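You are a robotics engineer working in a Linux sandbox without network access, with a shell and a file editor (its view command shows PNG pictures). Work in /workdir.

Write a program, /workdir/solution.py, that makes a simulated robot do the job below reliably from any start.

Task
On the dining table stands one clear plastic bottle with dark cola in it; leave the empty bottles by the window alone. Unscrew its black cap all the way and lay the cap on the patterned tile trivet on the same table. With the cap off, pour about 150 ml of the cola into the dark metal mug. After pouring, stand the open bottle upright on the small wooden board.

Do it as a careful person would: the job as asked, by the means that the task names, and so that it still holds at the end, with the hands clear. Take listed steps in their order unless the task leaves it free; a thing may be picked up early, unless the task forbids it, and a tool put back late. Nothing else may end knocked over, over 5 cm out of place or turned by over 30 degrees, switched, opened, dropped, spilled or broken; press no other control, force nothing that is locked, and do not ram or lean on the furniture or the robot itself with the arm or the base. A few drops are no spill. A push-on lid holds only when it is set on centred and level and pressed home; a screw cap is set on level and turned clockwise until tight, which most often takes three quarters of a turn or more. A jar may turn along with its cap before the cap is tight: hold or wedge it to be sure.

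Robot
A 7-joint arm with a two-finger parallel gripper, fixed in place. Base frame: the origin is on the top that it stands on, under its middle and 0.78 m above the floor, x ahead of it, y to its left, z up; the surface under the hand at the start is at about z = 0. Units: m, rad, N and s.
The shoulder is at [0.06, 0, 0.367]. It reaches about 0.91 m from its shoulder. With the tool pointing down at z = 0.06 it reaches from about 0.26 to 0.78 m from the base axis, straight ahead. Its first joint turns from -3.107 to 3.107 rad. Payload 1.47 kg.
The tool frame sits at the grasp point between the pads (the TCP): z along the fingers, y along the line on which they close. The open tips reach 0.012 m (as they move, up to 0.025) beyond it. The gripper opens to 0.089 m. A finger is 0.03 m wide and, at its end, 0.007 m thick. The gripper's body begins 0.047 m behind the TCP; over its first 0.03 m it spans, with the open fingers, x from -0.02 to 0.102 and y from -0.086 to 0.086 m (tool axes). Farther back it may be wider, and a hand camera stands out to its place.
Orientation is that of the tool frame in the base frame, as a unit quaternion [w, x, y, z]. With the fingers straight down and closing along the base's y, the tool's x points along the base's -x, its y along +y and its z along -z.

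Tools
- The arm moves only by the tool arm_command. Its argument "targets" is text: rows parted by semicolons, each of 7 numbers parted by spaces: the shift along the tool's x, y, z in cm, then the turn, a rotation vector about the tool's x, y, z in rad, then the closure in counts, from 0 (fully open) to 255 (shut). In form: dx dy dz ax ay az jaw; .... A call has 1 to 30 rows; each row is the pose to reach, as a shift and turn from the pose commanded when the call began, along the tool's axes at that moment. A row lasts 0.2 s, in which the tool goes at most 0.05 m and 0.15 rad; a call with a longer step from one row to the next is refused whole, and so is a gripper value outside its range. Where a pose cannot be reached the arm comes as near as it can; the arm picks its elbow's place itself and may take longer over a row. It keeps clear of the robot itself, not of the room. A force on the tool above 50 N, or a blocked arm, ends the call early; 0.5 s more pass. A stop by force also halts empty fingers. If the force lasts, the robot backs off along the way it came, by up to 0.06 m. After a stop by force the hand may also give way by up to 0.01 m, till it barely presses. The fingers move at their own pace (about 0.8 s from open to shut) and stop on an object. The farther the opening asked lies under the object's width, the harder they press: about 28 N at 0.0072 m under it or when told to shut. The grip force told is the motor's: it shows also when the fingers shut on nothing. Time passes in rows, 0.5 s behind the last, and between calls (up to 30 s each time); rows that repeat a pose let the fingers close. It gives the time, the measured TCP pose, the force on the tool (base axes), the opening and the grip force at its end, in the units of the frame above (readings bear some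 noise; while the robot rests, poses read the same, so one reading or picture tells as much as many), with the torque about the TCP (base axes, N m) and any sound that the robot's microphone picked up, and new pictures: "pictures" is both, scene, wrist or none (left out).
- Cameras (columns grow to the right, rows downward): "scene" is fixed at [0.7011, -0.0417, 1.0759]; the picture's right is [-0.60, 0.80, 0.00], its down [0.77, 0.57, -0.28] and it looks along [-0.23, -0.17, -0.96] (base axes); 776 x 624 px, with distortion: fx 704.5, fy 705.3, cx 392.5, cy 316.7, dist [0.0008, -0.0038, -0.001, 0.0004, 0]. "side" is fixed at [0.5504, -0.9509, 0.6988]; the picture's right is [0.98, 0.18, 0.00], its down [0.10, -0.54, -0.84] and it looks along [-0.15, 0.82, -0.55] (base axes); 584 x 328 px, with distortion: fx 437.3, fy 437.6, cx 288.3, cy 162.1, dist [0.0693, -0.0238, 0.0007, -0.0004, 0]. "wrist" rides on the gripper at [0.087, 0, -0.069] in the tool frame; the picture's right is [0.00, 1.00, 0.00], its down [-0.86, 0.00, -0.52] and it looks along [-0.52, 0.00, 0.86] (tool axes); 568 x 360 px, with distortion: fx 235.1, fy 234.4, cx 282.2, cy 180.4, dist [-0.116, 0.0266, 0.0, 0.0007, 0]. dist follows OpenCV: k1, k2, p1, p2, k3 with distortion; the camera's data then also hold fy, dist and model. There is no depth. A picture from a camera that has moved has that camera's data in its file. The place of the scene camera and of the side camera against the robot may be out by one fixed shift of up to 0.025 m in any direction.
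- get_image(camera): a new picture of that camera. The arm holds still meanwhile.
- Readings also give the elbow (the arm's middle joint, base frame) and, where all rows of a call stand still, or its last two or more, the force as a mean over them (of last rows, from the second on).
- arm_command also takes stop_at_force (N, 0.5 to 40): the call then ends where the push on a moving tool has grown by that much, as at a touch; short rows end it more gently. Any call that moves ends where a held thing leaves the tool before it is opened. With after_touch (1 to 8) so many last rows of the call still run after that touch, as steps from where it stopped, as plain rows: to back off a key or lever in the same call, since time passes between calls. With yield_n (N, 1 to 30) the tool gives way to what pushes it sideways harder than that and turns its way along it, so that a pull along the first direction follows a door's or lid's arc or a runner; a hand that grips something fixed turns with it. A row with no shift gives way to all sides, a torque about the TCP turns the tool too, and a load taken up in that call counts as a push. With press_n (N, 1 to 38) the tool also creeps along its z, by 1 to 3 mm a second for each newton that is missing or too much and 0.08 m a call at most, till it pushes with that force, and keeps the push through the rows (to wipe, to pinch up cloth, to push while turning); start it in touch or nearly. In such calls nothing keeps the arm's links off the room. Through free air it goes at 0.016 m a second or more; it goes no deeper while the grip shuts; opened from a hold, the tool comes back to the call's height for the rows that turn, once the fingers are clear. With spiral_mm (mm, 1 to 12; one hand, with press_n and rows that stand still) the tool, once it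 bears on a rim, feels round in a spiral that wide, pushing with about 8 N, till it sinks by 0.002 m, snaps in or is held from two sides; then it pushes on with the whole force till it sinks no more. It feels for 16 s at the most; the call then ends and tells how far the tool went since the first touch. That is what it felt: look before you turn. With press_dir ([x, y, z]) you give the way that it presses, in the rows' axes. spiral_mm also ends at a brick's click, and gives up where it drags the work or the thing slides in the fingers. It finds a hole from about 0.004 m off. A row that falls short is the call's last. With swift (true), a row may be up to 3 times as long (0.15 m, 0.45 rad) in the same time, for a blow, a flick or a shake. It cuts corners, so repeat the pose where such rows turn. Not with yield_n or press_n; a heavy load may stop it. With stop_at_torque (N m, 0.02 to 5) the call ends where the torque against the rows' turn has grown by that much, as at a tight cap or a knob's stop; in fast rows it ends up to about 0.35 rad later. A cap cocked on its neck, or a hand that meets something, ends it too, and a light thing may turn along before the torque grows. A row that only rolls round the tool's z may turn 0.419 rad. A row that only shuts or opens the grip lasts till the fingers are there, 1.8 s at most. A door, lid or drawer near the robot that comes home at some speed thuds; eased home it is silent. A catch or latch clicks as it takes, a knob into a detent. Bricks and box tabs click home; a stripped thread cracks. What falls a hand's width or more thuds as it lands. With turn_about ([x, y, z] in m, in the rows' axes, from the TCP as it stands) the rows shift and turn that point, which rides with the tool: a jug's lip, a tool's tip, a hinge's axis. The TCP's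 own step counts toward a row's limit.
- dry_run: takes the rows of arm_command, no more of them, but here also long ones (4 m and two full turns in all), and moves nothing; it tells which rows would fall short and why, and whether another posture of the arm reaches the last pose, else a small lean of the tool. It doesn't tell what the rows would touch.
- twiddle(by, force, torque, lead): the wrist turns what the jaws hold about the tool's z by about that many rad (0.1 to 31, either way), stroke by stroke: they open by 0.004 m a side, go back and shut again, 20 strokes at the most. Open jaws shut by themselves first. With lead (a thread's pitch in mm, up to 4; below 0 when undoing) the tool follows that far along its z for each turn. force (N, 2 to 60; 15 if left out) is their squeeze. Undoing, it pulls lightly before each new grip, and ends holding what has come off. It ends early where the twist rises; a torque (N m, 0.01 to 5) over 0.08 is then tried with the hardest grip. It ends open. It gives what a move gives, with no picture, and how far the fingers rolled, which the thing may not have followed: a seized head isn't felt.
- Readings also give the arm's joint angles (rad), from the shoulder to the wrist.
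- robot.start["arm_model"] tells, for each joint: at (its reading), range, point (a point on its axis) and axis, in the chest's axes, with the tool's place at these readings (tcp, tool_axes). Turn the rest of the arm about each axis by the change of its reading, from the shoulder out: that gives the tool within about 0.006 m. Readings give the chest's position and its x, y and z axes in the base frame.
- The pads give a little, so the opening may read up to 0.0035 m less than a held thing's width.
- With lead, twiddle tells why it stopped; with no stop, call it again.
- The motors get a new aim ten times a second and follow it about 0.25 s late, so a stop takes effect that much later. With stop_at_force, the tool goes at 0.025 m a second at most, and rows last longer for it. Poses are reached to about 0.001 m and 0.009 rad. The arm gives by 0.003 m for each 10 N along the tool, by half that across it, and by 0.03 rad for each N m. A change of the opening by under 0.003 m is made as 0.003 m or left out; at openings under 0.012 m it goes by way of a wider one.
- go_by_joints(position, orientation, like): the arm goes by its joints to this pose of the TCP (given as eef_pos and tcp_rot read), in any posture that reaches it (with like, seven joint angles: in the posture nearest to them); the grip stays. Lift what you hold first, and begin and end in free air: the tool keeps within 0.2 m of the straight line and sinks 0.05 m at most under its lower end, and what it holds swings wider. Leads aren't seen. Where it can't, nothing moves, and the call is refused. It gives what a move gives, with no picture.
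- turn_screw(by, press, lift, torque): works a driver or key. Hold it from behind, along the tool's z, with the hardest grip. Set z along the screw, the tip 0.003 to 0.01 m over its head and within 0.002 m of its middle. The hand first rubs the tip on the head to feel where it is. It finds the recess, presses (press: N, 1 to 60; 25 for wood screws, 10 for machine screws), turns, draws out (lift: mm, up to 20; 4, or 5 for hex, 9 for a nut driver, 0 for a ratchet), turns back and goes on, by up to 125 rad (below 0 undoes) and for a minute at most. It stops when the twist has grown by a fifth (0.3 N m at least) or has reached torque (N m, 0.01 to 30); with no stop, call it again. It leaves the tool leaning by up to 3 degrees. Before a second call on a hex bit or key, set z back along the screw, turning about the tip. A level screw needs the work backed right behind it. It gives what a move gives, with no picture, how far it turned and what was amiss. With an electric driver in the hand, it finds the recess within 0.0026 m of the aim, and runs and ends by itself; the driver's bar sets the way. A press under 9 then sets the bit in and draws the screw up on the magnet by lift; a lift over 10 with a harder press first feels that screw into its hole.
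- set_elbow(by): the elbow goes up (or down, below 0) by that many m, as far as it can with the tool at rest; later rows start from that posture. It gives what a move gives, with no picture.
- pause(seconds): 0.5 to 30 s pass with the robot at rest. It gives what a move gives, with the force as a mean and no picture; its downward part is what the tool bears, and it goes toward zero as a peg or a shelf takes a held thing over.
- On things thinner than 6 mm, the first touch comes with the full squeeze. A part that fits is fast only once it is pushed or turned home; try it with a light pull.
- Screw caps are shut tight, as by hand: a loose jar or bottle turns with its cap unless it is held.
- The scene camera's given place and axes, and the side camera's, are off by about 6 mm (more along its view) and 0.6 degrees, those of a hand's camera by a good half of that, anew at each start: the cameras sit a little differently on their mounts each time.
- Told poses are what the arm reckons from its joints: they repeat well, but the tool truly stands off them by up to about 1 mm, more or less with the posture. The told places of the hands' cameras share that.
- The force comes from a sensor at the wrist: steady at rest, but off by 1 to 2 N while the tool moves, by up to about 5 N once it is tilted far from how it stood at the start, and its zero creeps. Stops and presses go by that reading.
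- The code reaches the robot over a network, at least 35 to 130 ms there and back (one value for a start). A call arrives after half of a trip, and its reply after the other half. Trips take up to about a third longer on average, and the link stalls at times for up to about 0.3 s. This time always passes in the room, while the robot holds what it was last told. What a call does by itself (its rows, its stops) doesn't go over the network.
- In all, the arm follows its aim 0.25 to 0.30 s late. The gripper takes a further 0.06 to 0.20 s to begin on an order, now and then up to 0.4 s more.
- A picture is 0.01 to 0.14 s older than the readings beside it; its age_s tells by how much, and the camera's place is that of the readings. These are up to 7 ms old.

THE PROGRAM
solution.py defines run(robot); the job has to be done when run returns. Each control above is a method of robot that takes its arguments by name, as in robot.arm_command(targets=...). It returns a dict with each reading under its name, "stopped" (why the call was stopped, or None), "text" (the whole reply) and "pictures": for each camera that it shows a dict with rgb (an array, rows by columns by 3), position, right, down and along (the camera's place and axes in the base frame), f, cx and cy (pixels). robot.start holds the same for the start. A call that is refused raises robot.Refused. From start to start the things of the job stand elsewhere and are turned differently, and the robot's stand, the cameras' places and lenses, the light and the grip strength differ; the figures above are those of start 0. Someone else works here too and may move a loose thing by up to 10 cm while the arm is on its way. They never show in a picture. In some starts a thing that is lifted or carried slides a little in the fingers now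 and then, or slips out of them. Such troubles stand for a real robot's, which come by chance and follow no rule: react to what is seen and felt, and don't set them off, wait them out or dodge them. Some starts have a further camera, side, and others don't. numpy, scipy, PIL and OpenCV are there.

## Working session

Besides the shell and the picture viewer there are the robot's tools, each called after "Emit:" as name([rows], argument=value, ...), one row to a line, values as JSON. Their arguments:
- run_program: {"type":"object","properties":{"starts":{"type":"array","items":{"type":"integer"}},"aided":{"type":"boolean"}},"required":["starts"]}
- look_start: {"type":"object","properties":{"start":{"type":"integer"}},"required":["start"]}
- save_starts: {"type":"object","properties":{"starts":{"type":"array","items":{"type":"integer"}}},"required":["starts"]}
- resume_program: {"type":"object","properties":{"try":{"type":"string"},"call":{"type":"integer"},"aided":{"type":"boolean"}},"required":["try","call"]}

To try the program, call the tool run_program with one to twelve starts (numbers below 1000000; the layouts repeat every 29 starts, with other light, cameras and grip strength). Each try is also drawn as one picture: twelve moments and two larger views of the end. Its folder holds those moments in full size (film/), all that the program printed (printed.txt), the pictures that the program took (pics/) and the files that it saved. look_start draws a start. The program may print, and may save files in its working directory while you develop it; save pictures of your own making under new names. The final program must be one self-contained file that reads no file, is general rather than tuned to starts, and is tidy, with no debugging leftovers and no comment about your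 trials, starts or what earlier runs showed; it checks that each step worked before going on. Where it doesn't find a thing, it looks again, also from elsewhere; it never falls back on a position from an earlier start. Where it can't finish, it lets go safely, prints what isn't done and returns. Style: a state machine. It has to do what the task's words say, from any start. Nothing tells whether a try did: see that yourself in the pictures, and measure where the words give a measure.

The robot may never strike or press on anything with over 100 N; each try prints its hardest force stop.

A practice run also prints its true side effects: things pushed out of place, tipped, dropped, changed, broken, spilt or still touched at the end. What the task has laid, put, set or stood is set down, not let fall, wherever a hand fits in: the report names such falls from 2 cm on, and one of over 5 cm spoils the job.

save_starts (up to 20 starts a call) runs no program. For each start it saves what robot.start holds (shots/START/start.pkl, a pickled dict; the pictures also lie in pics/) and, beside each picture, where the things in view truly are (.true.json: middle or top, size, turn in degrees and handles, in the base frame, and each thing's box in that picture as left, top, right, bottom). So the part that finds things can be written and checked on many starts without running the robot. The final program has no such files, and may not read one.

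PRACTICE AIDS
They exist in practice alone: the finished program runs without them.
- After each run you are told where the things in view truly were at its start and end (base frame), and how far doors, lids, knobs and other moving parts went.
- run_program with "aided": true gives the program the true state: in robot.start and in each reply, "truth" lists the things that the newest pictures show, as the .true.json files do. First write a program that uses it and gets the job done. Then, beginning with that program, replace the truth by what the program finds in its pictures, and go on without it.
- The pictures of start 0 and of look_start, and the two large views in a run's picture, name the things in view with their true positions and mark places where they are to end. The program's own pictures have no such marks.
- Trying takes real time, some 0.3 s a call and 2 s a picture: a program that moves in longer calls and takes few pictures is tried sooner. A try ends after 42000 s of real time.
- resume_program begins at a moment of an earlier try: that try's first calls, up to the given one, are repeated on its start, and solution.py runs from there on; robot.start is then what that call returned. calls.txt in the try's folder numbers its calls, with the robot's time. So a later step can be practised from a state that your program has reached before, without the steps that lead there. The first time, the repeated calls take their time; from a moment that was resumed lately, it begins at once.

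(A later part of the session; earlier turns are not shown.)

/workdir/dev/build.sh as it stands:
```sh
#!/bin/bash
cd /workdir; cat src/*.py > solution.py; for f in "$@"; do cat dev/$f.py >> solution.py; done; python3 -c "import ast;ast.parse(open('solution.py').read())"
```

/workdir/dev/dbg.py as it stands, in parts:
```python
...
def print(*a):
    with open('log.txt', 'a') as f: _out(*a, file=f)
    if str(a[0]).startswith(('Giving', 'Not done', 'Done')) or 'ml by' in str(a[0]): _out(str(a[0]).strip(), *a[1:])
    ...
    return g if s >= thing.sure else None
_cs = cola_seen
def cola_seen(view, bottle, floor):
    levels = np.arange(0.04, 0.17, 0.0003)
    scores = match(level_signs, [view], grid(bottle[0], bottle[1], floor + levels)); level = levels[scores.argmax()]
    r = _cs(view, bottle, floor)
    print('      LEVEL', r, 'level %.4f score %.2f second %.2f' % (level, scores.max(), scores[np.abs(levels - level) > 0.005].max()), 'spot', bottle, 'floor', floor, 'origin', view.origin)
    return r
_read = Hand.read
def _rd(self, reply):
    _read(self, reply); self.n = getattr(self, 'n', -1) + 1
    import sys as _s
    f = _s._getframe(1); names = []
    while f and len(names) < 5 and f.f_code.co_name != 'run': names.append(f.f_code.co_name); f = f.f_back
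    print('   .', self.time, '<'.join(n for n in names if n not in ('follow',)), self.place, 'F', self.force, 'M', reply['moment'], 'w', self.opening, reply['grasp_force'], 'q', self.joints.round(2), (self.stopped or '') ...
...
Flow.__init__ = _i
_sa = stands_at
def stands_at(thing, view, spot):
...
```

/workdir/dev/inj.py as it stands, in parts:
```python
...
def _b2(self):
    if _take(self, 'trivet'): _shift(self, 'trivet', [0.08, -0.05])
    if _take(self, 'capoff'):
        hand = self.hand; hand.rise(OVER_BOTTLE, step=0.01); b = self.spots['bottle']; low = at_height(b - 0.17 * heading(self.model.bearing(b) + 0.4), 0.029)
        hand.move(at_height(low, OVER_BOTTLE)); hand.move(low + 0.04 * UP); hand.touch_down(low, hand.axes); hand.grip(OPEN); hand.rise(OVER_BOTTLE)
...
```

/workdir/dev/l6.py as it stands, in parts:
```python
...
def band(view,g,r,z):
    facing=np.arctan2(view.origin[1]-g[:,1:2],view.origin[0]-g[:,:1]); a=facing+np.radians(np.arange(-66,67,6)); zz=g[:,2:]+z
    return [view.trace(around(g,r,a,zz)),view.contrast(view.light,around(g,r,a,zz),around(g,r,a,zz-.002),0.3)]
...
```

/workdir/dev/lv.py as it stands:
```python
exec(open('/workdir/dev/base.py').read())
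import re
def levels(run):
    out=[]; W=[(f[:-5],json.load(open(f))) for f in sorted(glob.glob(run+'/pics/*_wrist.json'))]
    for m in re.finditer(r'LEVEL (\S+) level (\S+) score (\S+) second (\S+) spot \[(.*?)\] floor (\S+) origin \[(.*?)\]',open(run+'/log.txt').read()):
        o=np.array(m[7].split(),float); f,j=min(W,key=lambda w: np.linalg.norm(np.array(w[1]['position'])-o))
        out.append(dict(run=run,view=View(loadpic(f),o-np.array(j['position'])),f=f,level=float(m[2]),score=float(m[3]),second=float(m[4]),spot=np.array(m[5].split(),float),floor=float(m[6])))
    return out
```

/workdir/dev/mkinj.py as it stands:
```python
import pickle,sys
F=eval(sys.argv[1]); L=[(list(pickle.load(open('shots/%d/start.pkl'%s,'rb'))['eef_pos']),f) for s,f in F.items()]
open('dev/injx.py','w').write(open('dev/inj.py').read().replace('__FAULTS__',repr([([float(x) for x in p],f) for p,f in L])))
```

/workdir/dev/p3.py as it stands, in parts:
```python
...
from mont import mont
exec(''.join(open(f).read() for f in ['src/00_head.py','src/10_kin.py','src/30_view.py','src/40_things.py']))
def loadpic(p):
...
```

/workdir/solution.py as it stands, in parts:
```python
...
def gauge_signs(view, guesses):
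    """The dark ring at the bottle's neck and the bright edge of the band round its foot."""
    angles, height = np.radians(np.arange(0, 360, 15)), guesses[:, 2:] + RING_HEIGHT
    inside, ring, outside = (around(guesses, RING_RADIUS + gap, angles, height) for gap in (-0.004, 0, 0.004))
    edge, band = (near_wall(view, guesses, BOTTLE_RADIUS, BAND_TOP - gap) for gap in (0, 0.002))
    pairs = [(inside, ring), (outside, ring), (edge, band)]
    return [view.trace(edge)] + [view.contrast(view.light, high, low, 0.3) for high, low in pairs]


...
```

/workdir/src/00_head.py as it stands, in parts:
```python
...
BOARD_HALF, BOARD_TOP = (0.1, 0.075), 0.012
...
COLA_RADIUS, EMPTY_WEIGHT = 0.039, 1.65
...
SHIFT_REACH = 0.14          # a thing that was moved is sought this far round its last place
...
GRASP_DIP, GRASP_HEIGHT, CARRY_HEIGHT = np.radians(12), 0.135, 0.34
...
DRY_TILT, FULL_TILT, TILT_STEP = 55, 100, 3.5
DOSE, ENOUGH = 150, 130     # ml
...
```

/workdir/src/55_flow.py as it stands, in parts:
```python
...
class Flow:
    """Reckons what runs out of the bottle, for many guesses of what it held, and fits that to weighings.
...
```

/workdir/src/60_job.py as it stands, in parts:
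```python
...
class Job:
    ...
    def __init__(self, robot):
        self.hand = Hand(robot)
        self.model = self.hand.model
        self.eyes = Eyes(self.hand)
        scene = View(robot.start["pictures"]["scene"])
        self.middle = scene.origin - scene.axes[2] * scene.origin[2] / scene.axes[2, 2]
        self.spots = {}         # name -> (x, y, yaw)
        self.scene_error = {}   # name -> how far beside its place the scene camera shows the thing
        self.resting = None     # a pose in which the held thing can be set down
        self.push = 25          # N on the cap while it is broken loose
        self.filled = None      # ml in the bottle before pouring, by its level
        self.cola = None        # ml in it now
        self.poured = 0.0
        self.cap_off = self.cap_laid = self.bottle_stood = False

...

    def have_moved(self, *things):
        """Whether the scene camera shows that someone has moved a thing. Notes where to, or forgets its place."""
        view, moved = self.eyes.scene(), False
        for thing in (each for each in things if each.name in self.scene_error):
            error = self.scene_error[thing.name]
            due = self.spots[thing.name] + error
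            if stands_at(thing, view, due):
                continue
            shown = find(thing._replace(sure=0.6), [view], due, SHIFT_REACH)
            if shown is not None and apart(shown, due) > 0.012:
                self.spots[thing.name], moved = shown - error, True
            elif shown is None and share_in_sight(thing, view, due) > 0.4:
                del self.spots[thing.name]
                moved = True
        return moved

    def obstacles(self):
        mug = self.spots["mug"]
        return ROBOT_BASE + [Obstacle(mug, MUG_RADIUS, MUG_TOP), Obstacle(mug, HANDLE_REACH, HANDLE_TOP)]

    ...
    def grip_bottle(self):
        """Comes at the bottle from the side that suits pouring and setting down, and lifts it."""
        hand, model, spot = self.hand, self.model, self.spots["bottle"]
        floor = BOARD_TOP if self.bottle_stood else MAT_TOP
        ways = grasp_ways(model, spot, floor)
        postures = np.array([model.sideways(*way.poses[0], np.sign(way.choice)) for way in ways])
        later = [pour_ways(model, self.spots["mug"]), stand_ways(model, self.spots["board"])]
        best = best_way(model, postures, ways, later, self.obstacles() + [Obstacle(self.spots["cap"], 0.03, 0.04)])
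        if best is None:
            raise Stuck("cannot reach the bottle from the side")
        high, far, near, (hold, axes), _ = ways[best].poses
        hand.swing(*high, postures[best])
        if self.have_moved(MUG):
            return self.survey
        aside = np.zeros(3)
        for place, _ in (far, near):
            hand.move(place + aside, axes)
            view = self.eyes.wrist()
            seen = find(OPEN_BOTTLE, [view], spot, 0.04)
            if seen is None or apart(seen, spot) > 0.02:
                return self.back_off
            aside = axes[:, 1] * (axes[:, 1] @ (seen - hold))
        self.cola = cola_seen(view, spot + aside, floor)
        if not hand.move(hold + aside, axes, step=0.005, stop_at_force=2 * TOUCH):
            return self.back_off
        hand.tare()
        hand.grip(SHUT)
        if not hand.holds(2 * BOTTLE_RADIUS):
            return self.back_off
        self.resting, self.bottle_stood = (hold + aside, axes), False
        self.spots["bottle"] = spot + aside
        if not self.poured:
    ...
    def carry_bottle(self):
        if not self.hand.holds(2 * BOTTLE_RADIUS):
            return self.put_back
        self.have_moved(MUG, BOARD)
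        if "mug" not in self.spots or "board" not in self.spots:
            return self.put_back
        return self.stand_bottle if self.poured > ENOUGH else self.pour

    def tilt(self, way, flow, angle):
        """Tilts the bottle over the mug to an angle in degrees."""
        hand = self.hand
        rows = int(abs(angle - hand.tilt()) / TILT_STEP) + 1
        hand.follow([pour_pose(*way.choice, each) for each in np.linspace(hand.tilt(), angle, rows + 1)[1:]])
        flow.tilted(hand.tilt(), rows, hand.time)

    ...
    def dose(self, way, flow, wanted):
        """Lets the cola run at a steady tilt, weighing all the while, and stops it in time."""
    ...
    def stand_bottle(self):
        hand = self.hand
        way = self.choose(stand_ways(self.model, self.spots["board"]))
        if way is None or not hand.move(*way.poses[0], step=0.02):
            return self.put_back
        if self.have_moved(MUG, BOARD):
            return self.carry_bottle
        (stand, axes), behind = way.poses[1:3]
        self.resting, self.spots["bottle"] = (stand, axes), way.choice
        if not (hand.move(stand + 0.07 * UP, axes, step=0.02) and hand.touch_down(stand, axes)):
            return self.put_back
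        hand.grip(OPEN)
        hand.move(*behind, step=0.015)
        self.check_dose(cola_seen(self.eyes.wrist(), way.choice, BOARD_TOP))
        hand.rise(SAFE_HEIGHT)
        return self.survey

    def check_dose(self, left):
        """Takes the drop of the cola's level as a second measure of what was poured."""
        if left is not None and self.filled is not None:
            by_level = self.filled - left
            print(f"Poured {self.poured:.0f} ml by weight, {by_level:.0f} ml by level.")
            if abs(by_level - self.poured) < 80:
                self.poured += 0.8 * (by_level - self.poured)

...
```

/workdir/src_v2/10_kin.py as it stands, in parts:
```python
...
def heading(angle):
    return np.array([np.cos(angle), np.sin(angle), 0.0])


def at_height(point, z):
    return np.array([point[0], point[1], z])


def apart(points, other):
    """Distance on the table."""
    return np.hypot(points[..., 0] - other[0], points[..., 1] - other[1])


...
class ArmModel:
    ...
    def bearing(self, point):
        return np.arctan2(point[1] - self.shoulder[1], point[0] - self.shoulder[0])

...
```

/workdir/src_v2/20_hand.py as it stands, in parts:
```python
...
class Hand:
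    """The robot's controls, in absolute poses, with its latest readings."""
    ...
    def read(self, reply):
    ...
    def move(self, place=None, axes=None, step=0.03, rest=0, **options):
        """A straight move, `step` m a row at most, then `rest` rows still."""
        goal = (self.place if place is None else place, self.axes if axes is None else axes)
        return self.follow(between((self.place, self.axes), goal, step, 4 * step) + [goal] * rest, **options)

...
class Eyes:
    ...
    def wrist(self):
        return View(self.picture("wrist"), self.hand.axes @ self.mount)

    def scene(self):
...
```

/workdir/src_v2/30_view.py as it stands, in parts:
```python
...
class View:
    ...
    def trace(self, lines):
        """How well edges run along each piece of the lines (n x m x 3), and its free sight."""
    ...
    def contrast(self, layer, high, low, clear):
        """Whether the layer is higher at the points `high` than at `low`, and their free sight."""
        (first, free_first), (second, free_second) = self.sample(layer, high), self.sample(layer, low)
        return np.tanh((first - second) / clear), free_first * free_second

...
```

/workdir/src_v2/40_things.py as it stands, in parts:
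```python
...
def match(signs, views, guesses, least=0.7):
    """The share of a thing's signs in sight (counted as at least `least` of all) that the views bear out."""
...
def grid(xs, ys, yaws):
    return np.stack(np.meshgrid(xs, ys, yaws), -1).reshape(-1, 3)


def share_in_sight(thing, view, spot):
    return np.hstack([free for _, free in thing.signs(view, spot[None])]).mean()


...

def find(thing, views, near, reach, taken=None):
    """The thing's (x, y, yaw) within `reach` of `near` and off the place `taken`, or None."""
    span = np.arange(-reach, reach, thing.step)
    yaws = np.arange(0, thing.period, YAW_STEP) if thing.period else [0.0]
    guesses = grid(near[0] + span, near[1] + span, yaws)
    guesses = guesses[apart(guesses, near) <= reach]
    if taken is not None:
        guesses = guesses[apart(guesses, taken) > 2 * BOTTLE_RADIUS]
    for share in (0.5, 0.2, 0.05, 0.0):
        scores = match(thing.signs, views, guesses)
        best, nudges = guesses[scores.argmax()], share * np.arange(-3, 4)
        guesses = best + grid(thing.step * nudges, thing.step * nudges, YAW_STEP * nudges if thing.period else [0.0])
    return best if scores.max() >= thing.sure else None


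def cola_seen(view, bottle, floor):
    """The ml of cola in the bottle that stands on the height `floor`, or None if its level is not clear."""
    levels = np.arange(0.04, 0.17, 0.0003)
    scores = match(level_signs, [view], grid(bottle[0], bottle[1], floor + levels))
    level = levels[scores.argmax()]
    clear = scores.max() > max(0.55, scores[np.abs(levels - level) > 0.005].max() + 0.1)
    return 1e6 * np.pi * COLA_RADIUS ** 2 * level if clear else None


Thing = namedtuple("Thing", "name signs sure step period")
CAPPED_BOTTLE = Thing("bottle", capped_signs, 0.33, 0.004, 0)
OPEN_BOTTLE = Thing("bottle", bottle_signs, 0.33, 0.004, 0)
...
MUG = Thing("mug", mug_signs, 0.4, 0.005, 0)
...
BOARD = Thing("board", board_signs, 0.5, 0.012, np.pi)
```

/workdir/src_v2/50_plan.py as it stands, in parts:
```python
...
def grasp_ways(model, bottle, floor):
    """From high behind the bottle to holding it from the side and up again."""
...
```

```bash
cd /workdir; python3 - <<'E'
p='src/40_things.py'; s=open(p).read()
s=s.replace('''    pairs = [(inside, ring), (outside, ring), (edge, band)]
    return [view.trace(edge)] + [view.contrast(view.light, high, low, 0.3) for high, low in pairs]
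''','''    return [view.contrast(view.light, inside, ring, 0.15), view.contrast(view.light, outside, ring, 0.15),
            view.trace(edge), view.contrast(view.light, edge[:, ::2], band[:, ::2], 0.3)]
''')
a=s.index('def share_in_sight'); b=s.index('def find(')
s=s[:a]+'''def is_gone(thing, view, spot):
    """Whether the spot is in sight, if only a little of it, and does not show the thing."""
    nudges = np.linspace(-0.006, 0.006, 7)
    in_sight = np.hstack([free for _, free in thing.signs(view, spot[None])]).mean()
    scores = match(thing.signs, [view], spot + grid(nudges, nudges, [0.0]), least=0.1)
    return in_sight > 0.1 and scores.max() < STILL_THERE[thing.name]


'''+s[b:]
a=s.index('def cola_seen'); b=s.index('Thing = namedtuple')
s=s[:a]+'''def foot_seen(view, near):
    """The middle of the bottle's foot (x, y, z), seen from the side close to `near`, or None."""
    nudges = np.arange(-16, 17)
    for step in (0.0015, 0.0003):
        guesses = near + step * grid(nudges, nudges, nudges[8:-8])
        scores = match(gauge_signs, [view], guesses)
        near = guesses[scores.argmax()]
    return near if scores.max() > 0.55 else None


def cola_seen(view, foot):
    """The ml of cola above the bottle's foot as this view shows it, or None if the level is not clear."""
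    levels = np.arange(0.04, 0.17, 0.0003)
    scores = match(level_signs, [view], foot + grid(0, 0, levels))
    level = levels[scores.argmax()]
    clear = scores.max() > max(0.5, scores[np.abs(levels - level) > 0.005].max() + 0.1)
    return 1e6 * np.pi * COLA_RADIUS ** 2 * level if clear else None


'''+s[b:]
s=s.rstrip('\n')+'\nSTILL_THERE = {"mug": 0.45, "board": 0.7}\n'
open(p,'w').write(s)

p='src/60_job.py'; s=open(p).read()
a=s.index('    def have_moved'); b=s.index('    def obstacles')
s=s[:a]+'''    def have_moved(self, *things):
        """Whether the scene camera misses one of the things at its place. No place is doubted twice."""
        view = self.eyes.scene()
        for thing in (each for each in things if each.name in self.scene_error):
            spot = self.spots[thing.name]
            doubted = any(apart(spot, each) < 0.015 for each in self.doubted)
            if not doubted and is_gone(thing, view, spot + self.scene_error[thing.name]):
                self.doubted.append(spot)
                return True
        return False

'''+s[b:]
s=s.replace('''        self.resting = None ''','''        self.doubted = []       # places at which the scene camera has missed a thing
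        self.blind = []         # approaches from which the bottle could not be made out
        self.resting = None ''')
s=s.replace('''        ways = grasp_ways(model, spot, floor)
''','''        ways = [way for way in grasp_ways(model, spot, floor) if way.choice not in self.blind]
''')
s=s.replace('''            seen = find(OPEN_BOTTLE, [view], spot, 0.04)
            if seen is None or apart(seen, spot) > 0.02:
                return self.back_off
            aside = axes[:, 1] * (axes[:, 1] @ (seen - hold))
        self.cola = cola_seen(view, spot + aside, floor)
''','''            foot = foot_seen(view, at_height(spot, floor))
            if foot is None or apart(foot, spot) > 0.024:
                self.blind = self.blind[-1:] + [ways[best].choice]
                return self.back_off
            aside = axes[:, 1] * (axes[:, 1] @ (foot - hold))
        self.cola = cola_seen(view, foot)
''')
s=s.replace('''        self.have_moved(MUG, BOARD)
        if "mug" not in self.spots or "board" not in self.spots:
            return self.put_back
        return self.stand_bottle if self.poured > ENOUGH else self.pour
''','''        if self.have_moved(MUG, BOARD):
            return self.look_again
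        return self.stand_bottle if self.poured > ENOUGH else self.pour

    def look_again(self):
        """Takes the bottle back over its old place, out of the scene camera's way, and seeks the mug and board."""
        place, axes = self.resting
        if not self.hand.move(at_height(place, CARRY_HEIGHT), axes, step=0.02):
            return self.put_back
        view = self.eyes.scene()
        for thing in (each for each in (MUG, BOARD) if each.name in self.scene_error):
            error = self.scene_error[thing.name]
            shown = find(thing._replace(sure=0.65), [view], self.spots[thing.name] + error, SHIFT_REACH)
            if shown is None:
                return self.put_back
            self.spots[thing.name] = shown - error
        return self.carry_bottle
''')
s=s.replace('''        if self.have_moved(MUG):
            return self.carry_bottle
        flow = Flow(self.cola, hand.time)
        self.tilt(way, flow, DRY_TILT)
        if not self.have_moved(MUG):
            self.dose(way, flow, DOSE - self.poured)
        self.tilt(way, flow, 0)
''','''        if self.have_moved(MUG):
            return self.look_again
        flow = Flow(self.cola, hand.time)
        self.tilt(way, flow, DRY_TILT)
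        if self.have_moved(MUG):
            self.tilt(way, flow, 0)
            return self.look_again
        self.dose(way, flow, DOSE - self.poured)
        self.tilt(way, flow, 0)
''')
s=s.replace('''        if self.have_moved(MUG, BOARD):
            return self.carry_bottle
''','''        if self.have_moved(MUG, BOARD):
            return self.look_again
''')
s=s.replace('''        self.check_dose(cola_seen(self.eyes.wrist(), way.choice, BOARD_TOP))
''','''        self.check_dose(at_height(way.choice, BOARD_TOP))
''')
s=s.replace('''    def check_dose(self, left):
        """Takes the drop of the cola's level as a second measure of what was poured."""
''','''    def check_dose(self, spot):
        """Takes the drop of the cola's level as a second measure of what was poured."""
        view = self.eyes.wrist()
        foot = foot_seen(view, spot)
        left = None if foot is None else cola_seen(view, foot)
''')
open(p,'w').write(s)

p='dev/dbg.py'; s=open(p).read()
a=s.index('_cs = cola_seen'); b=s.index('_read = Hand.read')
s=s[:a]+'''_cs = cola_seen
def cola_seen(view, foot):
    levels = np.arange(0.04, 0.17, 0.0003)
    scores = match(level_signs, [view], foot + grid(0, 0, levels)); level = levels[scores.argmax()]
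    r = _cs(view, foot)
    print('      LEVEL', r, 'level %.4f score %.2f second %.2f' % (level, scores.max(), scores[np.abs(levels - level) > 0.005].max()), 'spot', foot * [1, 1, 0], 'floor', round(foot[2], 4), 'origin', view.origin)
    return r
_fs = foot_seen
def foot_seen(view, near):
    r = _fs(view, near)
    print('      FOOT', 'MISS' if r is None else '%.2f %s' % (match(gauge_signs, [view], r[None])[0], r - near))
    return r
'''+s[b:]
a=s.index('_sa = stands_at')
s=s[:a]+'''_ig = is_gone
def is_gone(thing, view, spot):
    nudges = np.linspace(-0.006, 0.006, 7); G = spot + grid(nudges, nudges, [0.0]); s = match(thing.signs, [view], G, least=0.1); r = _ig(thing, view, spot)
    print('      STANDS', thing.name, 'sight %.2f borne %.2f' % (np.hstack([f for _, f in thing.signs(view, spot[None])]).mean(), s.max()), G[s.argmax()] - spot, 'GONE' if r else '')
    return r
'''
open(p,'w').write(s)
p='dev/inj.py'; s=open(p).read()
s=s.replace("b - 0.17 * heading(self.model.bearing(b) + 0.4), 0.029","b - 0.25 * heading(self.model.bearing(b) + 0.9), 0.024")
open(p,'w').write(s)
E
sed -i 's/^import re$/import re/' dev/lv.py; grep -n "self.blind\|look_again" src/60_job.py
```

```text
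18:        self.blind = []         # approaches from which the bottle could not be made out
247:        ways = [way for way in grasp_ways(model, spot, floor) if way.choice not in self.blind]
263:                self.blind = self.blind[-1:] + [ways[best].choice]
295:            return self.look_again
298:    def look_again(self):
325:            return self.look_again
330:            return self.look_again
356:            return self.look_again
```

```bash
cd /workdir; python3 - <<'E'
p='src/60_job.py'; s=open(p).read()
s=s.replace('''        self.blind = []         # approaches from which the bottle could not be made out
''','''        self.blind = Counter()  # approach -> how often the bottle could not be made out from there
''')
s=s.replace('''[way for way in grasp_ways(model, spot, floor) if way.choice not in self.blind]''','''[way._replace(cost=way.cost + self.blind[way.choice]) for way in grasp_ways(model, spot, floor)]''')
s=s.replace('''self.blind = self.blind[-1:] + [ways[best].choice]''','''self.blind[ways[best].choice] += 1''')
open(p,'w').write(s)
E
python3 dev/mkinj.py "{13:['bottle2','mug','board'],15:['capoff'],21:['mug','board'],25:['mug55','board','short']}"; bash dev/build.sh dbg injx
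```

```text
(no output)
```

Emit:
run_program(starts=[13,15,21,25])

```text
start 13: the program ran to its end; ended at 239 s after 148 calls; force stops 0; side effects: none; picture: runs/019_start13/film.png
truly, at the start (base frame, m): soda bottle middle [0.658, 0.163, 0.129], turned 45.0 degrees; middle pewter measure middle [0.245, 0.356, 0.075], turned -144.0 degrees; small board middle [0.361, 0.488, 0.006], turned 45.0 degrees; lid middle [0.658, 0.163, 0.245], turned 45.0 degrees
truly, at the end (base frame, m): soda bottle middle [0.374, 0.502, 0.136], turned 154.0 degrees; middle pewter measure middle [0.245, 0.356, 0.075], turned -144.0 degrees; small board middle [0.361, 0.488, 0.006], turned 45.0 degrees
Poured 151 ml by weight, 151 ml by level.
Done, with 151 ml poured.

start 15: the program ran to its end; ended at 283 s after 174 calls; force stops 0; side effects: none; picture: runs/019_start15/film.png
truly, at the start (base frame, m): soda bottle middle [0.693, 0.127, 0.129], turned 45.0 degrees; middle pewter measure middle [0.562, 0.388, 0.075], turned -26.0 degrees; small board middle [0.396, 0.452, 0.006], turned 45.0 degrees; lid middle [0.693, 0.127, 0.245], turned 45.0 degrees; tile trivet middle [0.325, 0.071, 0.008], turned 67.0 degrees
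truly, at the end (base frame, m): soda bottle middle [0.398, 0.449, 0.136], turned 127.0 degrees; middle pewter measure middle [0.562, 0.388, 0.075], turned -26.0 degrees; small board middle [0.396, 0.452, 0.006], turned 45.0 degrees
Poured 146 ml by weight, 143 ml by level.
Done, with 144 ml poured.

start 21: the program ran to its end; ended at 198 s after 123 calls; force stops 0; side effects: none; picture: runs/019_start21/film.png
truly, at the start (base frame, m): soda bottle middle [0.658, 0.163, 0.129], turned 45.0 degrees; middle pewter measure middle [0.19, 0.341, 0.075], turned 78.0 degrees; small board middle [0.361, 0.488, 0.006], turned 45.0 degrees
truly, at the end (base frame, m): soda bottle middle [0.359, 0.486, 0.136], turned 113.0 degrees; middle pewter measure middle [0.19, 0.341, 0.075], turned 78.0 degrees; small board middle [0.361, 0.488, 0.006], turned 45.0 degrees
Poured 150 ml by weight, 151 ml by level.
Done, with 150 ml poured.

start 25: the program ran to its end; ended at 321 s after 196 calls; force stops 0; side effects: none; picture: runs/019_start25/film.png
truly, at the start (base frame, m): soda bottle middle [0.693, 0.127, 0.129], turned 45.0 degrees; middle pewter measure middle [0.239, 0.302, 0.075], turned 150.0 degrees; small board middle [0.396, 0.452, 0.006], turned 45.0 degrees; lid middle [0.693, 0.127, 0.245], turned 45.0 degrees
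truly, at the end (base frame, m): soda bottle middle [0.393, 0.456, 0.136], turned 133.0 degrees; middle pewter measure middle [0.239, 0.302, 0.075], turned 150.0 degrees; small board middle [0.396, 0.452, 0.006], turned 45.0 degrees
Poured 151 ml by weight, 120 ml by level.
Poured 150 ml by weight, 153 ml by level.
Done, with 153 ml poured.
```

```bash
cd /workdir; rm -rf src_v3; cp -r src src_v3; for s in 13 15 21 25; do echo == $s; grep 's  [a-z_]*$\|INJECT\|GONE\|FOOT\|reach 0.14.*MISS\|find cap' runs/019_start$s/log.txt | cut -c1-110 | tr '\n' ';' | sed 's/  */ /g'; echo; done
```

```text
== 13
 0.0 s survey; 11.2 s grip_cap; 38.3 s loosen_cap; 52.1 s unscrew_cap; 76.5 s lay_cap; 92.1 s back_off; 98.3 s survey; find cap 3 reach 0.14 [0.3113 0.1051 0. ] 0.95 d=0.004 ; 104.5 s grip_bottle; INJECT bottle2; FOOT MISS; 113.7 s back_off; 120.0 s survey; find cap 3 reach 0.14 [0.3115 0.1051 0. ] 0.95 d=0.000 ; 126.5 s grip_bottle; FOOT 0.83 [ 0.0072 0.0027 -0.0003]; FOOT 0.87 [0.009 0.0042 0.0003]; 146.7 s lift_bottle; 155.1 s carry_bottle; 155.1 s pour; INJECT mug; STANDS mug sight 0.60 borne 0.06 [-0.006 -0.004 0. ] GONE; 169.0 s look_again; 173.5 s carry_bottle; 173.5 s pour; 203.5 s carry_bottle; 203.5 s stand_bottle; INJECT board; STANDS board sight 0.27 borne 0.48 [-0.004 0.004 0. ] GONE; 207.0 s look_again; 212.5 s carry_bottle; 212.5 s stand_bottle; FOOT 0.85 [-0.0039 0.0036 0.0012]; 231.9 s survey; find cap 3 reach 0.14 [0.3113 0.1037 0. ] 0.95 d=0.001 ;
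== 15
 0.0 s survey; 7.7 s grip_cap; 34.4 s loosen_cap; 40.8 s unscrew_cap; 65.0 s lay_cap; INJECT capoff; 81.3 s put_back; 81.3 s back_off; 85.0 s survey; find cap 3 reach 0.6 [ 0.5718 -0.0936 0. ] 0.96 d=0.375 ; 94.5 s fetch_cap; find cap 1 reach 0.04 [ 0.5854 -0.0938 0. ] 0.98 d=0.014 ; find cap 1 reach 0.04 [ 0.5724 -0.097 0. ] 0.98 d=0.003 ; 120.3 s lay_cap; 125.1 s put_back; 137.7 s back_off; 144.2 s survey; find cap 3 reach 0.6 [ 0.5064 -0.0574 0. ] 0.97 d=0.329 ; 150.8 s fetch_cap; find cap 1 reach 0.04 [ 0.5026 -0.0632 0. ] 1.00 d=0.007 ; find cap 1 reach 0.04 [ 0.5076 -0.0604 0. ] 0.99 d=0.003 ; 175.8 s lay_cap; 192.6 s back_off; 198.6 s survey; find cap 3 reach 0.14 [0.3367 0.0807 0. ] 0.98 d=0.009 ; 203.9 s grip_bottle; FOOT 0.89 [ 0.0033 -0.0015 0.0042]; FOOT 0.97 [ 0.0033 -0.0012 0.0045]; 225.2 s lift_bottle; 233.6 s carry_bottle; 233.6 s pour; 255.8 s carry_bottle; 255.8 s stand_bottle; FOOT 0.92 [0.0051 0. 0.0045]; 273.8 s survey; find cap 3 reach 0.14 [0.3371 0.0795 0. ] 0.98 d=0.001 ;
== 21
 0.0 s survey; 9.4 s grip_cap; 34.5 s loosen_cap; 44.6 s unscrew_cap; 67.4 s lay_cap; 82.9 s back_off; 88.7 s survey; find cap 3 reach 0.14 [0.316 0.1027 0. ] 0.90 d=0.005 ; 94.9 s grip_bottle; FOOT 0.92 [-0.003 -0.003 -0.0009]; FOOT 0.92 [-0.0024 -0.003 -0.0012]; 114.9 s lift_bottle; 122.4 s carry_bottle; 122.4 s pour; INJECT mug; STANDS mug sight 0.20 borne 0.14 [0.002 0.006 0. ] GONE; 128.1 s look_again; 133.0 s carry_bottle; 133.0 s pour; 161.7 s carry_bottle; 161.7 s stand_bottle; INJECT board; STANDS board sight 0.50 borne 0.19 [-0.006 -0.004 0. ] GONE; 165.6 s look_again; 171.1 s carry_bottle; 171.1 s stand_bottle; FOOT 0.88 [ 0.0006 -0.0036 -0.0012]; 191.1 s survey; find cap 3 reach 0.14 [0.3156 0.1033 0. ] 0.89 d=0.001 ;
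== 25
 0.0 s survey; 7.1 s grip_cap; 33.6 s loosen_cap; 46.3 s unscrew_cap; 70.0 s lay_cap; 85.3 s back_off; 91.5 s survey; find cap 3 reach 0.14 [0.3357 0.0694 0. ] 0.89 d=0.005 ; 97.0 s grip_bottle; FOOT 0.94 [-0.0027 -0.0042 0.0009]; FOOT 0.91 [-0.003 -0.0036 0.0006]; 116.5 s lift_bottle; 125.0 s carry_bottle; 125.0 s pour; INJECT mug55; STANDS mug sight 0.54 borne -0.02 [ 0.006 -0.002 0. ] GONE; 140.3 s look_again; 145.6 s carry_bottle; 145.6 s pour; INJECT short; 170.0 s carry_bottle; 170.0 s stand_bottle; INJECT board; STANDS board sight 0.29 borne 0.14 [0.006 0.006 0. ] GONE; 173.7 s look_again; 179.1 s carry_bottle; 179.1 s stand_bottle; FOOT 0.83 [0.0003 0.0009 0.0003]; 199.7 s survey; find cap 3 reach 0.14 [0.3359 0.0704 0. ] 0.88 d=0.001 ; 206.7 s grip_bottle; FOOT 0.79 [0.0003 0.0012 0.0006]; FOOT 0.82 [0.0003 0.0006 0.0003]; 226.7 s lift_bottle; . 232.6 move<rise<lift_bottle [0.4008 0.4461 0.2341] F [-0.14 -0.61 0.73] M [-0.01, -0.14, -0.14] w 0.0475; 234.2 s put_back; 237.7 s back_off; 243.6 s survey; find cap 3 reach 0.14 [0.3355 0.0682 0. ] 0.89 d=0.002 ; 249.6 s grip_bottle; FOOT 0.77 [-0.0012 0.0042 0.0009]; FOOT 0.82 [-0.0015 0.0036 0.0003]; 268.9 s lift_bottle; 276.4 s carry_bottle; 276.4 s pour; 295.7 s carry_bottle; 295.7 s stand_bottle; FOOT 0.80 [-0.0015 0.0039 0.0003]; 313.5 s survey; find cap 3 reach 0.14 [0.3353 0.0694 0. ] 0.88 d=0.001 ;
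```

View /workdir/runs/019_start15/film.png

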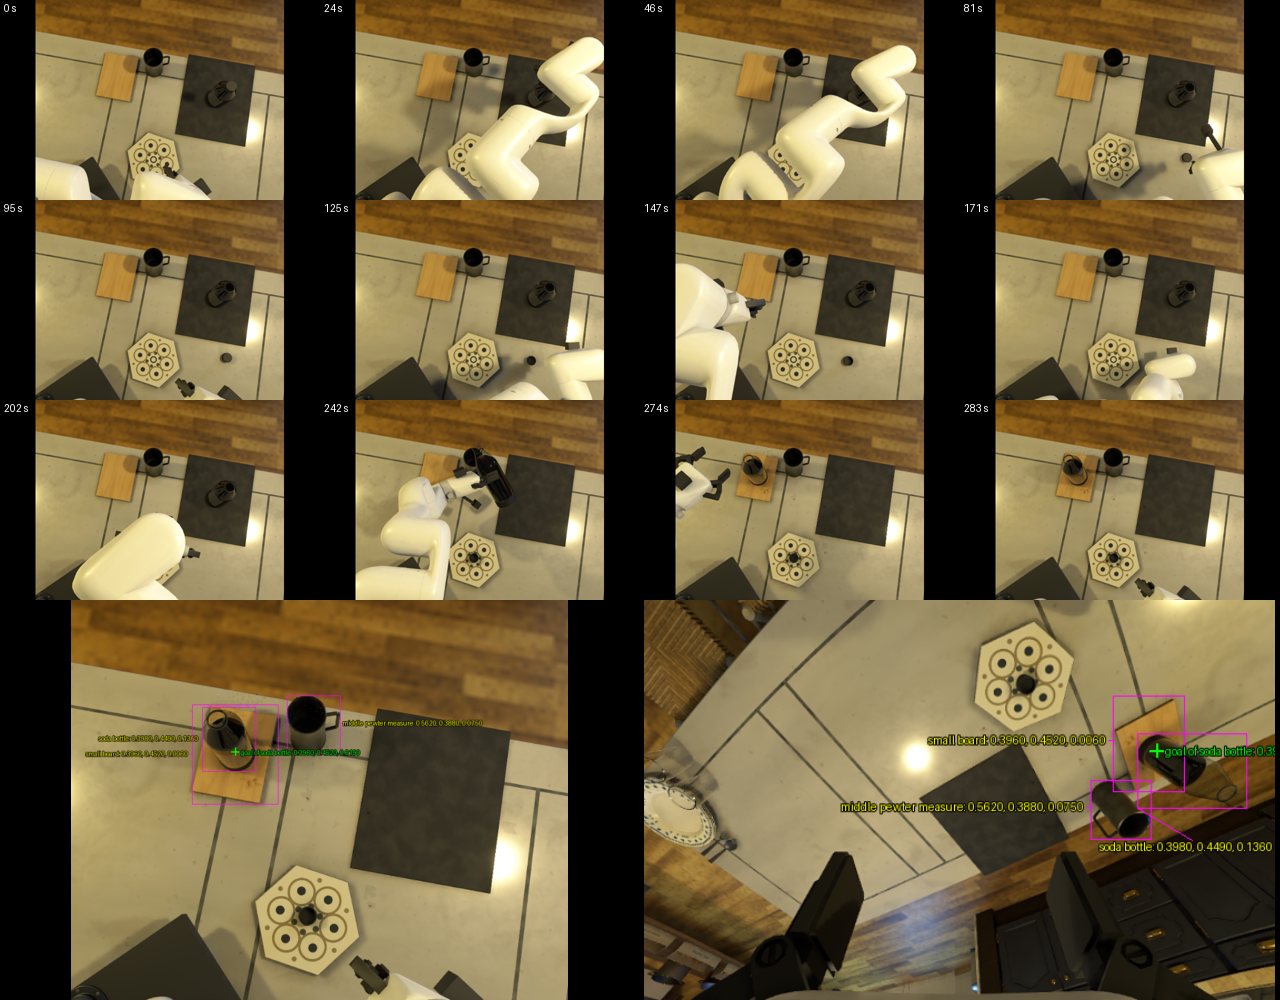

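```bash
cd /workdir; sed -n '/94.5 s/,/144.2 s/p' runs/019_start15/log.txt | grep -v 'hover<look\|reach 0.0[37]' | cut -c1-250 | sed 's/ q \[[^]]*\]//'; sed -n '/150.8 s/,/198.6 s/p' runs/019_start15/log.txt | grep -v 'hover<look\|reach 0.0[37]' | cut -c1-250 | sed 's/ q \[[^]]*\]//';  sed -n '/226.7 s/,/243.6 s/p' runs/019_start25/log.txt | cut -c1-250 | sed 's/ q \[[^]]*\]//' | head -12
```

```text
      find bottle 3 reach 0.14 [0.6913 0.1264 0.    ] 0.57 d=0.003 
      find mug 3 reach 0.14 [0.5488 0.3947 0.    ] 0.74 d=0.003 
      find board 3 reach 0.14 [0.393  0.4476 0.7854] 0.86 d=0.003 
      find trivet 3 reach 0.14 [0.3257 0.0704 0.1484] 0.96 d=0.003 
      find cap 3 reach 0.6 [ 0.5718 -0.0936  0.    ] 0.96 d=0.375 
  94.5 s  fetch_cap
   . 101.9 swing<hover<sight<fetch_cap [ 0.5723 -0.0932  0.3047] F [-0.03 -0.07 -0.01] M [-0.02, 0.04, 0.01] w 0.0883 0.0  
      find cap 1 reach 0.04 [ 0.5854 -0.0938  0.    ] 0.98 d=0.014 
   . 103.4 roll<sight<fetch_cap [ 0.572  -0.094   0.3051] F [-0.03 -0.27  0.19] M [0.0, 0.04, 0.01] w 0.0883 0.1  
   . 104.8 roll<sight<fetch_cap [ 0.5719 -0.093   0.3051] F [-0.03 -0.07 -0.51] M [-0.01, 0.05, 0.0] w 0.0883 0.0  
      find cap 1 reach 0.04 [ 0.5724 -0.097   0.    ] 0.98 d=0.003 
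   . 105.8 move<sight<fetch_cap [ 0.5783 -0.0955  0.3049] F [ 0.07 -0.17 -0.11] M [0.0, 0.05, 0.01] w 0.0883 0.0  
   . 107.3 weigh<tare<sight<fetch_cap [ 0.5783 -0.0955  0.3049] F [ 0.02 -0.23 -0.06] M [0.01, 0.05, 0.01] w 0.0883 0.0  
   . 109.4 move<fetch_cap [ 0.5795 -0.0956  0.3054] F [-0.05 -0.04 -0.05] M [0.0, 0.03, 0.0] w 0.0536 0.0  
   . 111.6 move<fetch_cap [ 0.5793 -0.0959  0.0838] F [0.05 0.16 0.05] M [-0.02, 0.05, 0.01] w 0.0536 0.1  
   . 114.4 move<touch_down<fetch_cap [ 0.5787 -0.0957  0.0317] F [-0.15  0.06 -0.05] M [-0.01, 0.03, 0.01] w 0.0536 0.1  
   . 116.6 move<touch_down<fetch_cap [ 0.5791 -0.0951  0.0222] F [-0.55  0.26  1.15] M [0.02, 0.06, 0.02] w 0.0536 0.4 stopped in row 8: the force on the tool changed by as much as was aske 
   . 117.8 move<touch_down<fetch_cap [ 0.5792 -0.0953  0.0223] F [-0.55 -0.04  1.15] M [0.04, 0.07, 0.02] w 0.0536 0.4 stopped in row 3: the force on the tool changed by as much as was aske 
   . 118.6 move<fetch_cap [ 0.5784 -0.0952  0.0267] F [0.15 0.06 0.05] M [0.0, 0.07, 0.0] w 0.0536 0.0  
   . 120.3 move<grip<fetch_cap [ 0.5789 -0.0951  0.0268] F [0.01 0.01 0.12] M [-0.01, 0.04, 0.0] w 0.0372 26.7  
 120.3 s  lay_cap
   . 125.1 move<rise<lay_cap<g [ 0.5795 -0.0944  0.2395] F [-0.05  0.26  0.05] M [-0.05, 0.03, 0.0] w 0.0229 1.7 stopped in row 22: the held thing left the tool; the commanded pose is 
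 125.1 s  put_back
   . 131.7 move<touch_down<put_back [ 0.5791 -0.0946  0.0897] F [-0.05 -0.04 -0.15] M [0.01, 0.04, 0.02] w 0.0 22.9  
   . 134.5 move<touch_down<put_back [ 0.5788 -0.0951  0.0349] F [ 0.05  0.06 -0.15] M [0.0, 0.05, 0.01] w 0.0 22.7  
   . 136.6 move<touch_down<put_back [ 0.579  -0.0952  0.0245] F [-0.45  0.26  0.85] M [-0.03, 0.07, 0.01] w 0.0 23.0 stopped in row 8: the force on the tool changed by as much as was aske 
   . 137.7 move<touch_down<put_back [ 0.579  -0.0953  0.0245] F [-0.25  0.16  0.65] M [-0.04, 0.05, 0.01] w 0.0 23.0 stopped in row 3: the force on the tool changed by as much as was aske 
 137.7 s  back_off
   . 139.3 move<grip<back_off [ 0.5789 -0.0949  0.0245] F [-0.16  0.    0.28] M [0.01, 0.06, 0.01] w 0.0887 0.0  
   . 141.3 move<back_off [ 0.578  -0.0954  0.1149] F [-0.05  0.16 -0.15] M [-0.01, 0.04, 0.01] w 0.0887 0.1  
   . 144.2 move<rise<back_off [ 0.5786 -0.0952  0.4189] F [-0.05 -0.04 -0.65] M [0.01, 0.04, 0.0] w 0.0887 0.0  
 144.2 s  survey
      find bottle 3 reach 0.14 [0.6983 0.13   0.    ] 0.49 d=0.005 
      find mug 3 reach 0.14 [0.5538 0.3974 0.    ] 0.72 d=0.006 
      find board 3 reach 0.14 [0.3976 0.4516 0.7854] 0.85 d=0.006 
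      find trivet 3 reach 0.14 [0.3303 0.0743 0.1222] 0.94 d=0.006 
      find cap 3 reach 0.6 [ 0.5064 -0.0574  0.    ] 0.97 d=0.329 
 150.8 s  fetch_cap
   . 158.1 swing<hover<sight<fetch_cap [ 0.5066 -0.0577  0.3054] F [ 0.05 -0.04 -0.15] M [0.0, 0.05, 0.01] w 0.0887 0.0  
      find cap 1 reach 0.04 [ 0.5026 -0.0632  0.    ] 1.00 d=0.007 
   . 159.6 roll<sight<fetch_cap [ 0.5067 -0.0577  0.3052] F [-0.05  0.06 -0.05] M [-0.01, 0.04, 0.02] w 0.0887 0.0  
   . 161.0 roll<sight<fetch_cap [ 0.5065 -0.0575  0.3049] F [-0.15  0.06 -0.15] M [0.0, 0.04, 0.0] w 0.0887 0.0  
      find cap 1 reach 0.04 [ 0.5076 -0.0604  0.    ] 0.99 d=0.003 
   . 162.0 move<sight<fetch_cap [ 0.5048 -0.0618  0.305 ] F [ 0.05  0.06 -0.05] M [0.0, 0.05, 0.01] w 0.0887 0.0  
   . 163.5 weigh<tare<sight<fetch_cap [ 0.5048 -0.0616  0.3049] F [-0.02  0.07 -0.1 ] M [0.0, 0.04, 0.01] w 0.0887 0.1  
   . 165.6 move<fetch_cap [ 0.5052 -0.0615  0.3056] F [-0.23  0.09  0.05] M [-0.01, 0.01, 0.0] w 0.0539 0.1  
   . 167.8 move<fetch_cap [ 0.5055 -0.0616  0.0839] F [0.07 0.19 0.35] M [-0.04, 0.04, 0.0] w 0.0539 0.1  
   . 170.6 move<touch_down<fetch_cap [ 0.5045 -0.0622  0.0318] F [-0.13  0.09  0.15] M [-0.02, 0.03, 0.0] w 0.0539 0.1  
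   . 172.7 move<touch_down<fetch_cap [ 0.5053 -0.062   0.022 ] F [-0.33  0.09  0.75] M [-0.02, 0.0, 0.0] w 0.0539 0.7 stopped in row 7: the force on the tool changed by as much as was aske 
   . 173.8 move<touch_down<fetch_cap [ 0.5049 -0.0619  0.0219] F [-0.83  0.19  1.15] M [-0.04, -0.01, 0.0] w 0.0539 0.1 stopped in row 3: the force on the tool changed by as much as was aske 
   . 174.6 move<fetch_cap [ 0.5045 -0.062   0.0272] F [-0.03  0.09  0.05] M [-0.02, 0.04, 0.0] w 0.0539 0.0  
   . 175.8 move<grip<fetch_cap [ 0.5044 -0.062   0.0272] F [-0.07  0.04  0.16] M [0.0, 0.05, 0.0] w 0.0369 28.0  
 175.8 s  lay_cap
   . 182.1 move<rise<lay_cap<g [ 0.5044 -0.0609  0.3053] F [-0.03 -0.11 -0.45] M [0.01, 0.03, 0.0] w 0.0369 28.1  
   . 184.3 move<lay_cap<g [0.3304 0.0747 0.3042] F [-0.13 -0.01 -0.05] M [0.0, 0.02, 0.01] w 0.0369 27.6  
      find trivet 1 reach 0.14 [0.3268 0.075  0.1134] 0.97 d=0.004 
   . 186.3 move<lay_cap<g [0.3299 0.0753 0.1496] F [-0.03 -0.11 -0.25] M [0.02, 0.03, 0.01] w 0.0369 28.4  
      find trivet 1 reach 0.14 [0.3264 0.0753 0.1047] 0.96 d=0.000 
   . 187.8 move<lay_cap<g [0.3306 0.0745 0.08  ] F [-0.13 -0.51 -0.35] M [0.07, 0.03, 0.01] w 0.0369 27.6  
   . 189.8 move<touch_down<lay_cap<g [0.3316 0.0741 0.0482] F [ 0.07  0.09 -0.15] M [-0.01, 0.05, 0.01] w 0.0369 27.7  
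   . 191.4 move<touch_down<lay_cap<g [0.3306 0.0739 0.0435] F [ 0.07  0.09 -0.15] M [-0.01, 0.06, 0.01] w 0.0369 27.6 stopped in row 5: the force on the tool changed by as much as was aske 
   . 192.6 move<touch_down<lay_cap<g [0.3308 0.0738 0.0435] F [ 0.37 -0.21  0.05] M [0.01, 0.09, 0.01] w 0.0369 27.8 stopped in row 3: the force on the tool changed by as much as was aske 
 192.6 s  back_off
   . 193.9 move<grip<back_off [0.3308 0.0739 0.0433] F [ 0.05 -0.13 -0.01] M [0.01, 0.04, 0.01] w 0.0887 0.0  
   . 195.9 move<back_off [0.3303 0.0742 0.133 ] F [ 0.07 -0.21 -0.15] M [0.01, 0.05, 0.0] w 0.0887 0.0  
   . 198.6 move<rise<back_off [0.3298 0.0743 0.4207] F [-0.03  0.09 -0.25] M [-0.02, 0.03, 0.0] w 0.0887 0.0  
 198.6 s  survey
 226.7 s  lift_bottle
   . 229.5 move<rise<lift_bottle [0.4015 0.4458 0.1619] F [-0.04 -0.01 -6.87] M [-0.1, -0.1, -0.16] w 0.0772 27.8  
   . 231.1 weigh<lift_bottle [0.4013 0.4459 0.1617] F [-0.06 -0.02 -6.92] M [-0.08, -0.1, -0.18] w 0.0772 28.0  
   . 232.6 move<rise<lift_bottle [0.4008 0.4461 0.2341] F [-0.14 -0.61  0.73] M [-0.01, -0.14, -0.14] w 0.0475 18.8 stopped in row 5: the held thing left the tool; the commanded pose is  
   . 234.2 weigh<lift_bottle [0.4007 0.4457 0.234 ] F [-0.03 -0.5   0.08] M [-0.05, -0.1, -0.11] w 0.0481 28.0  
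 234.2 s  put_back
   . 235.3 move<touch_down<put_back [0.4007 0.4459 0.2341] F [-0.14 -0.51  0.23] M [-0.07, -0.1, -0.11] w 0.0481 27.0 stopped in row 2: the force on the tool changed by as much as was aske 
   . 236.5 move<touch_down<put_back [0.4008 0.4458 0.2341] F [-0.34 -0.31  0.53] M [-0.08, -0.11, -0.12] w 0.0481 27.9 stopped in row 3: the force on the tool changed by as much as was aske 
   . 237.7 move<touch_down<put_back [0.4009 0.4458 0.2341] F [-0.24 -0.21  0.43] M [-0.06, -0.1, -0.11] w 0.0481 27.2 stopped in row 3: the force on the tool changed by as much as was aske 
 237.7 s  back_off
   . 239.9 move<grip<back_off [0.4005 0.4467 0.233 ] F [0.03 0.13 0.04] M [-0.1, -0.09, -0.13] w 0.0887 0.0  
   . 241.7 move<back_off [0.442  0.3688 0.2518] F [0.16 0.19 0.03] M [-0.09, -0.09, -0.12] w 0.0887 0.0  
```

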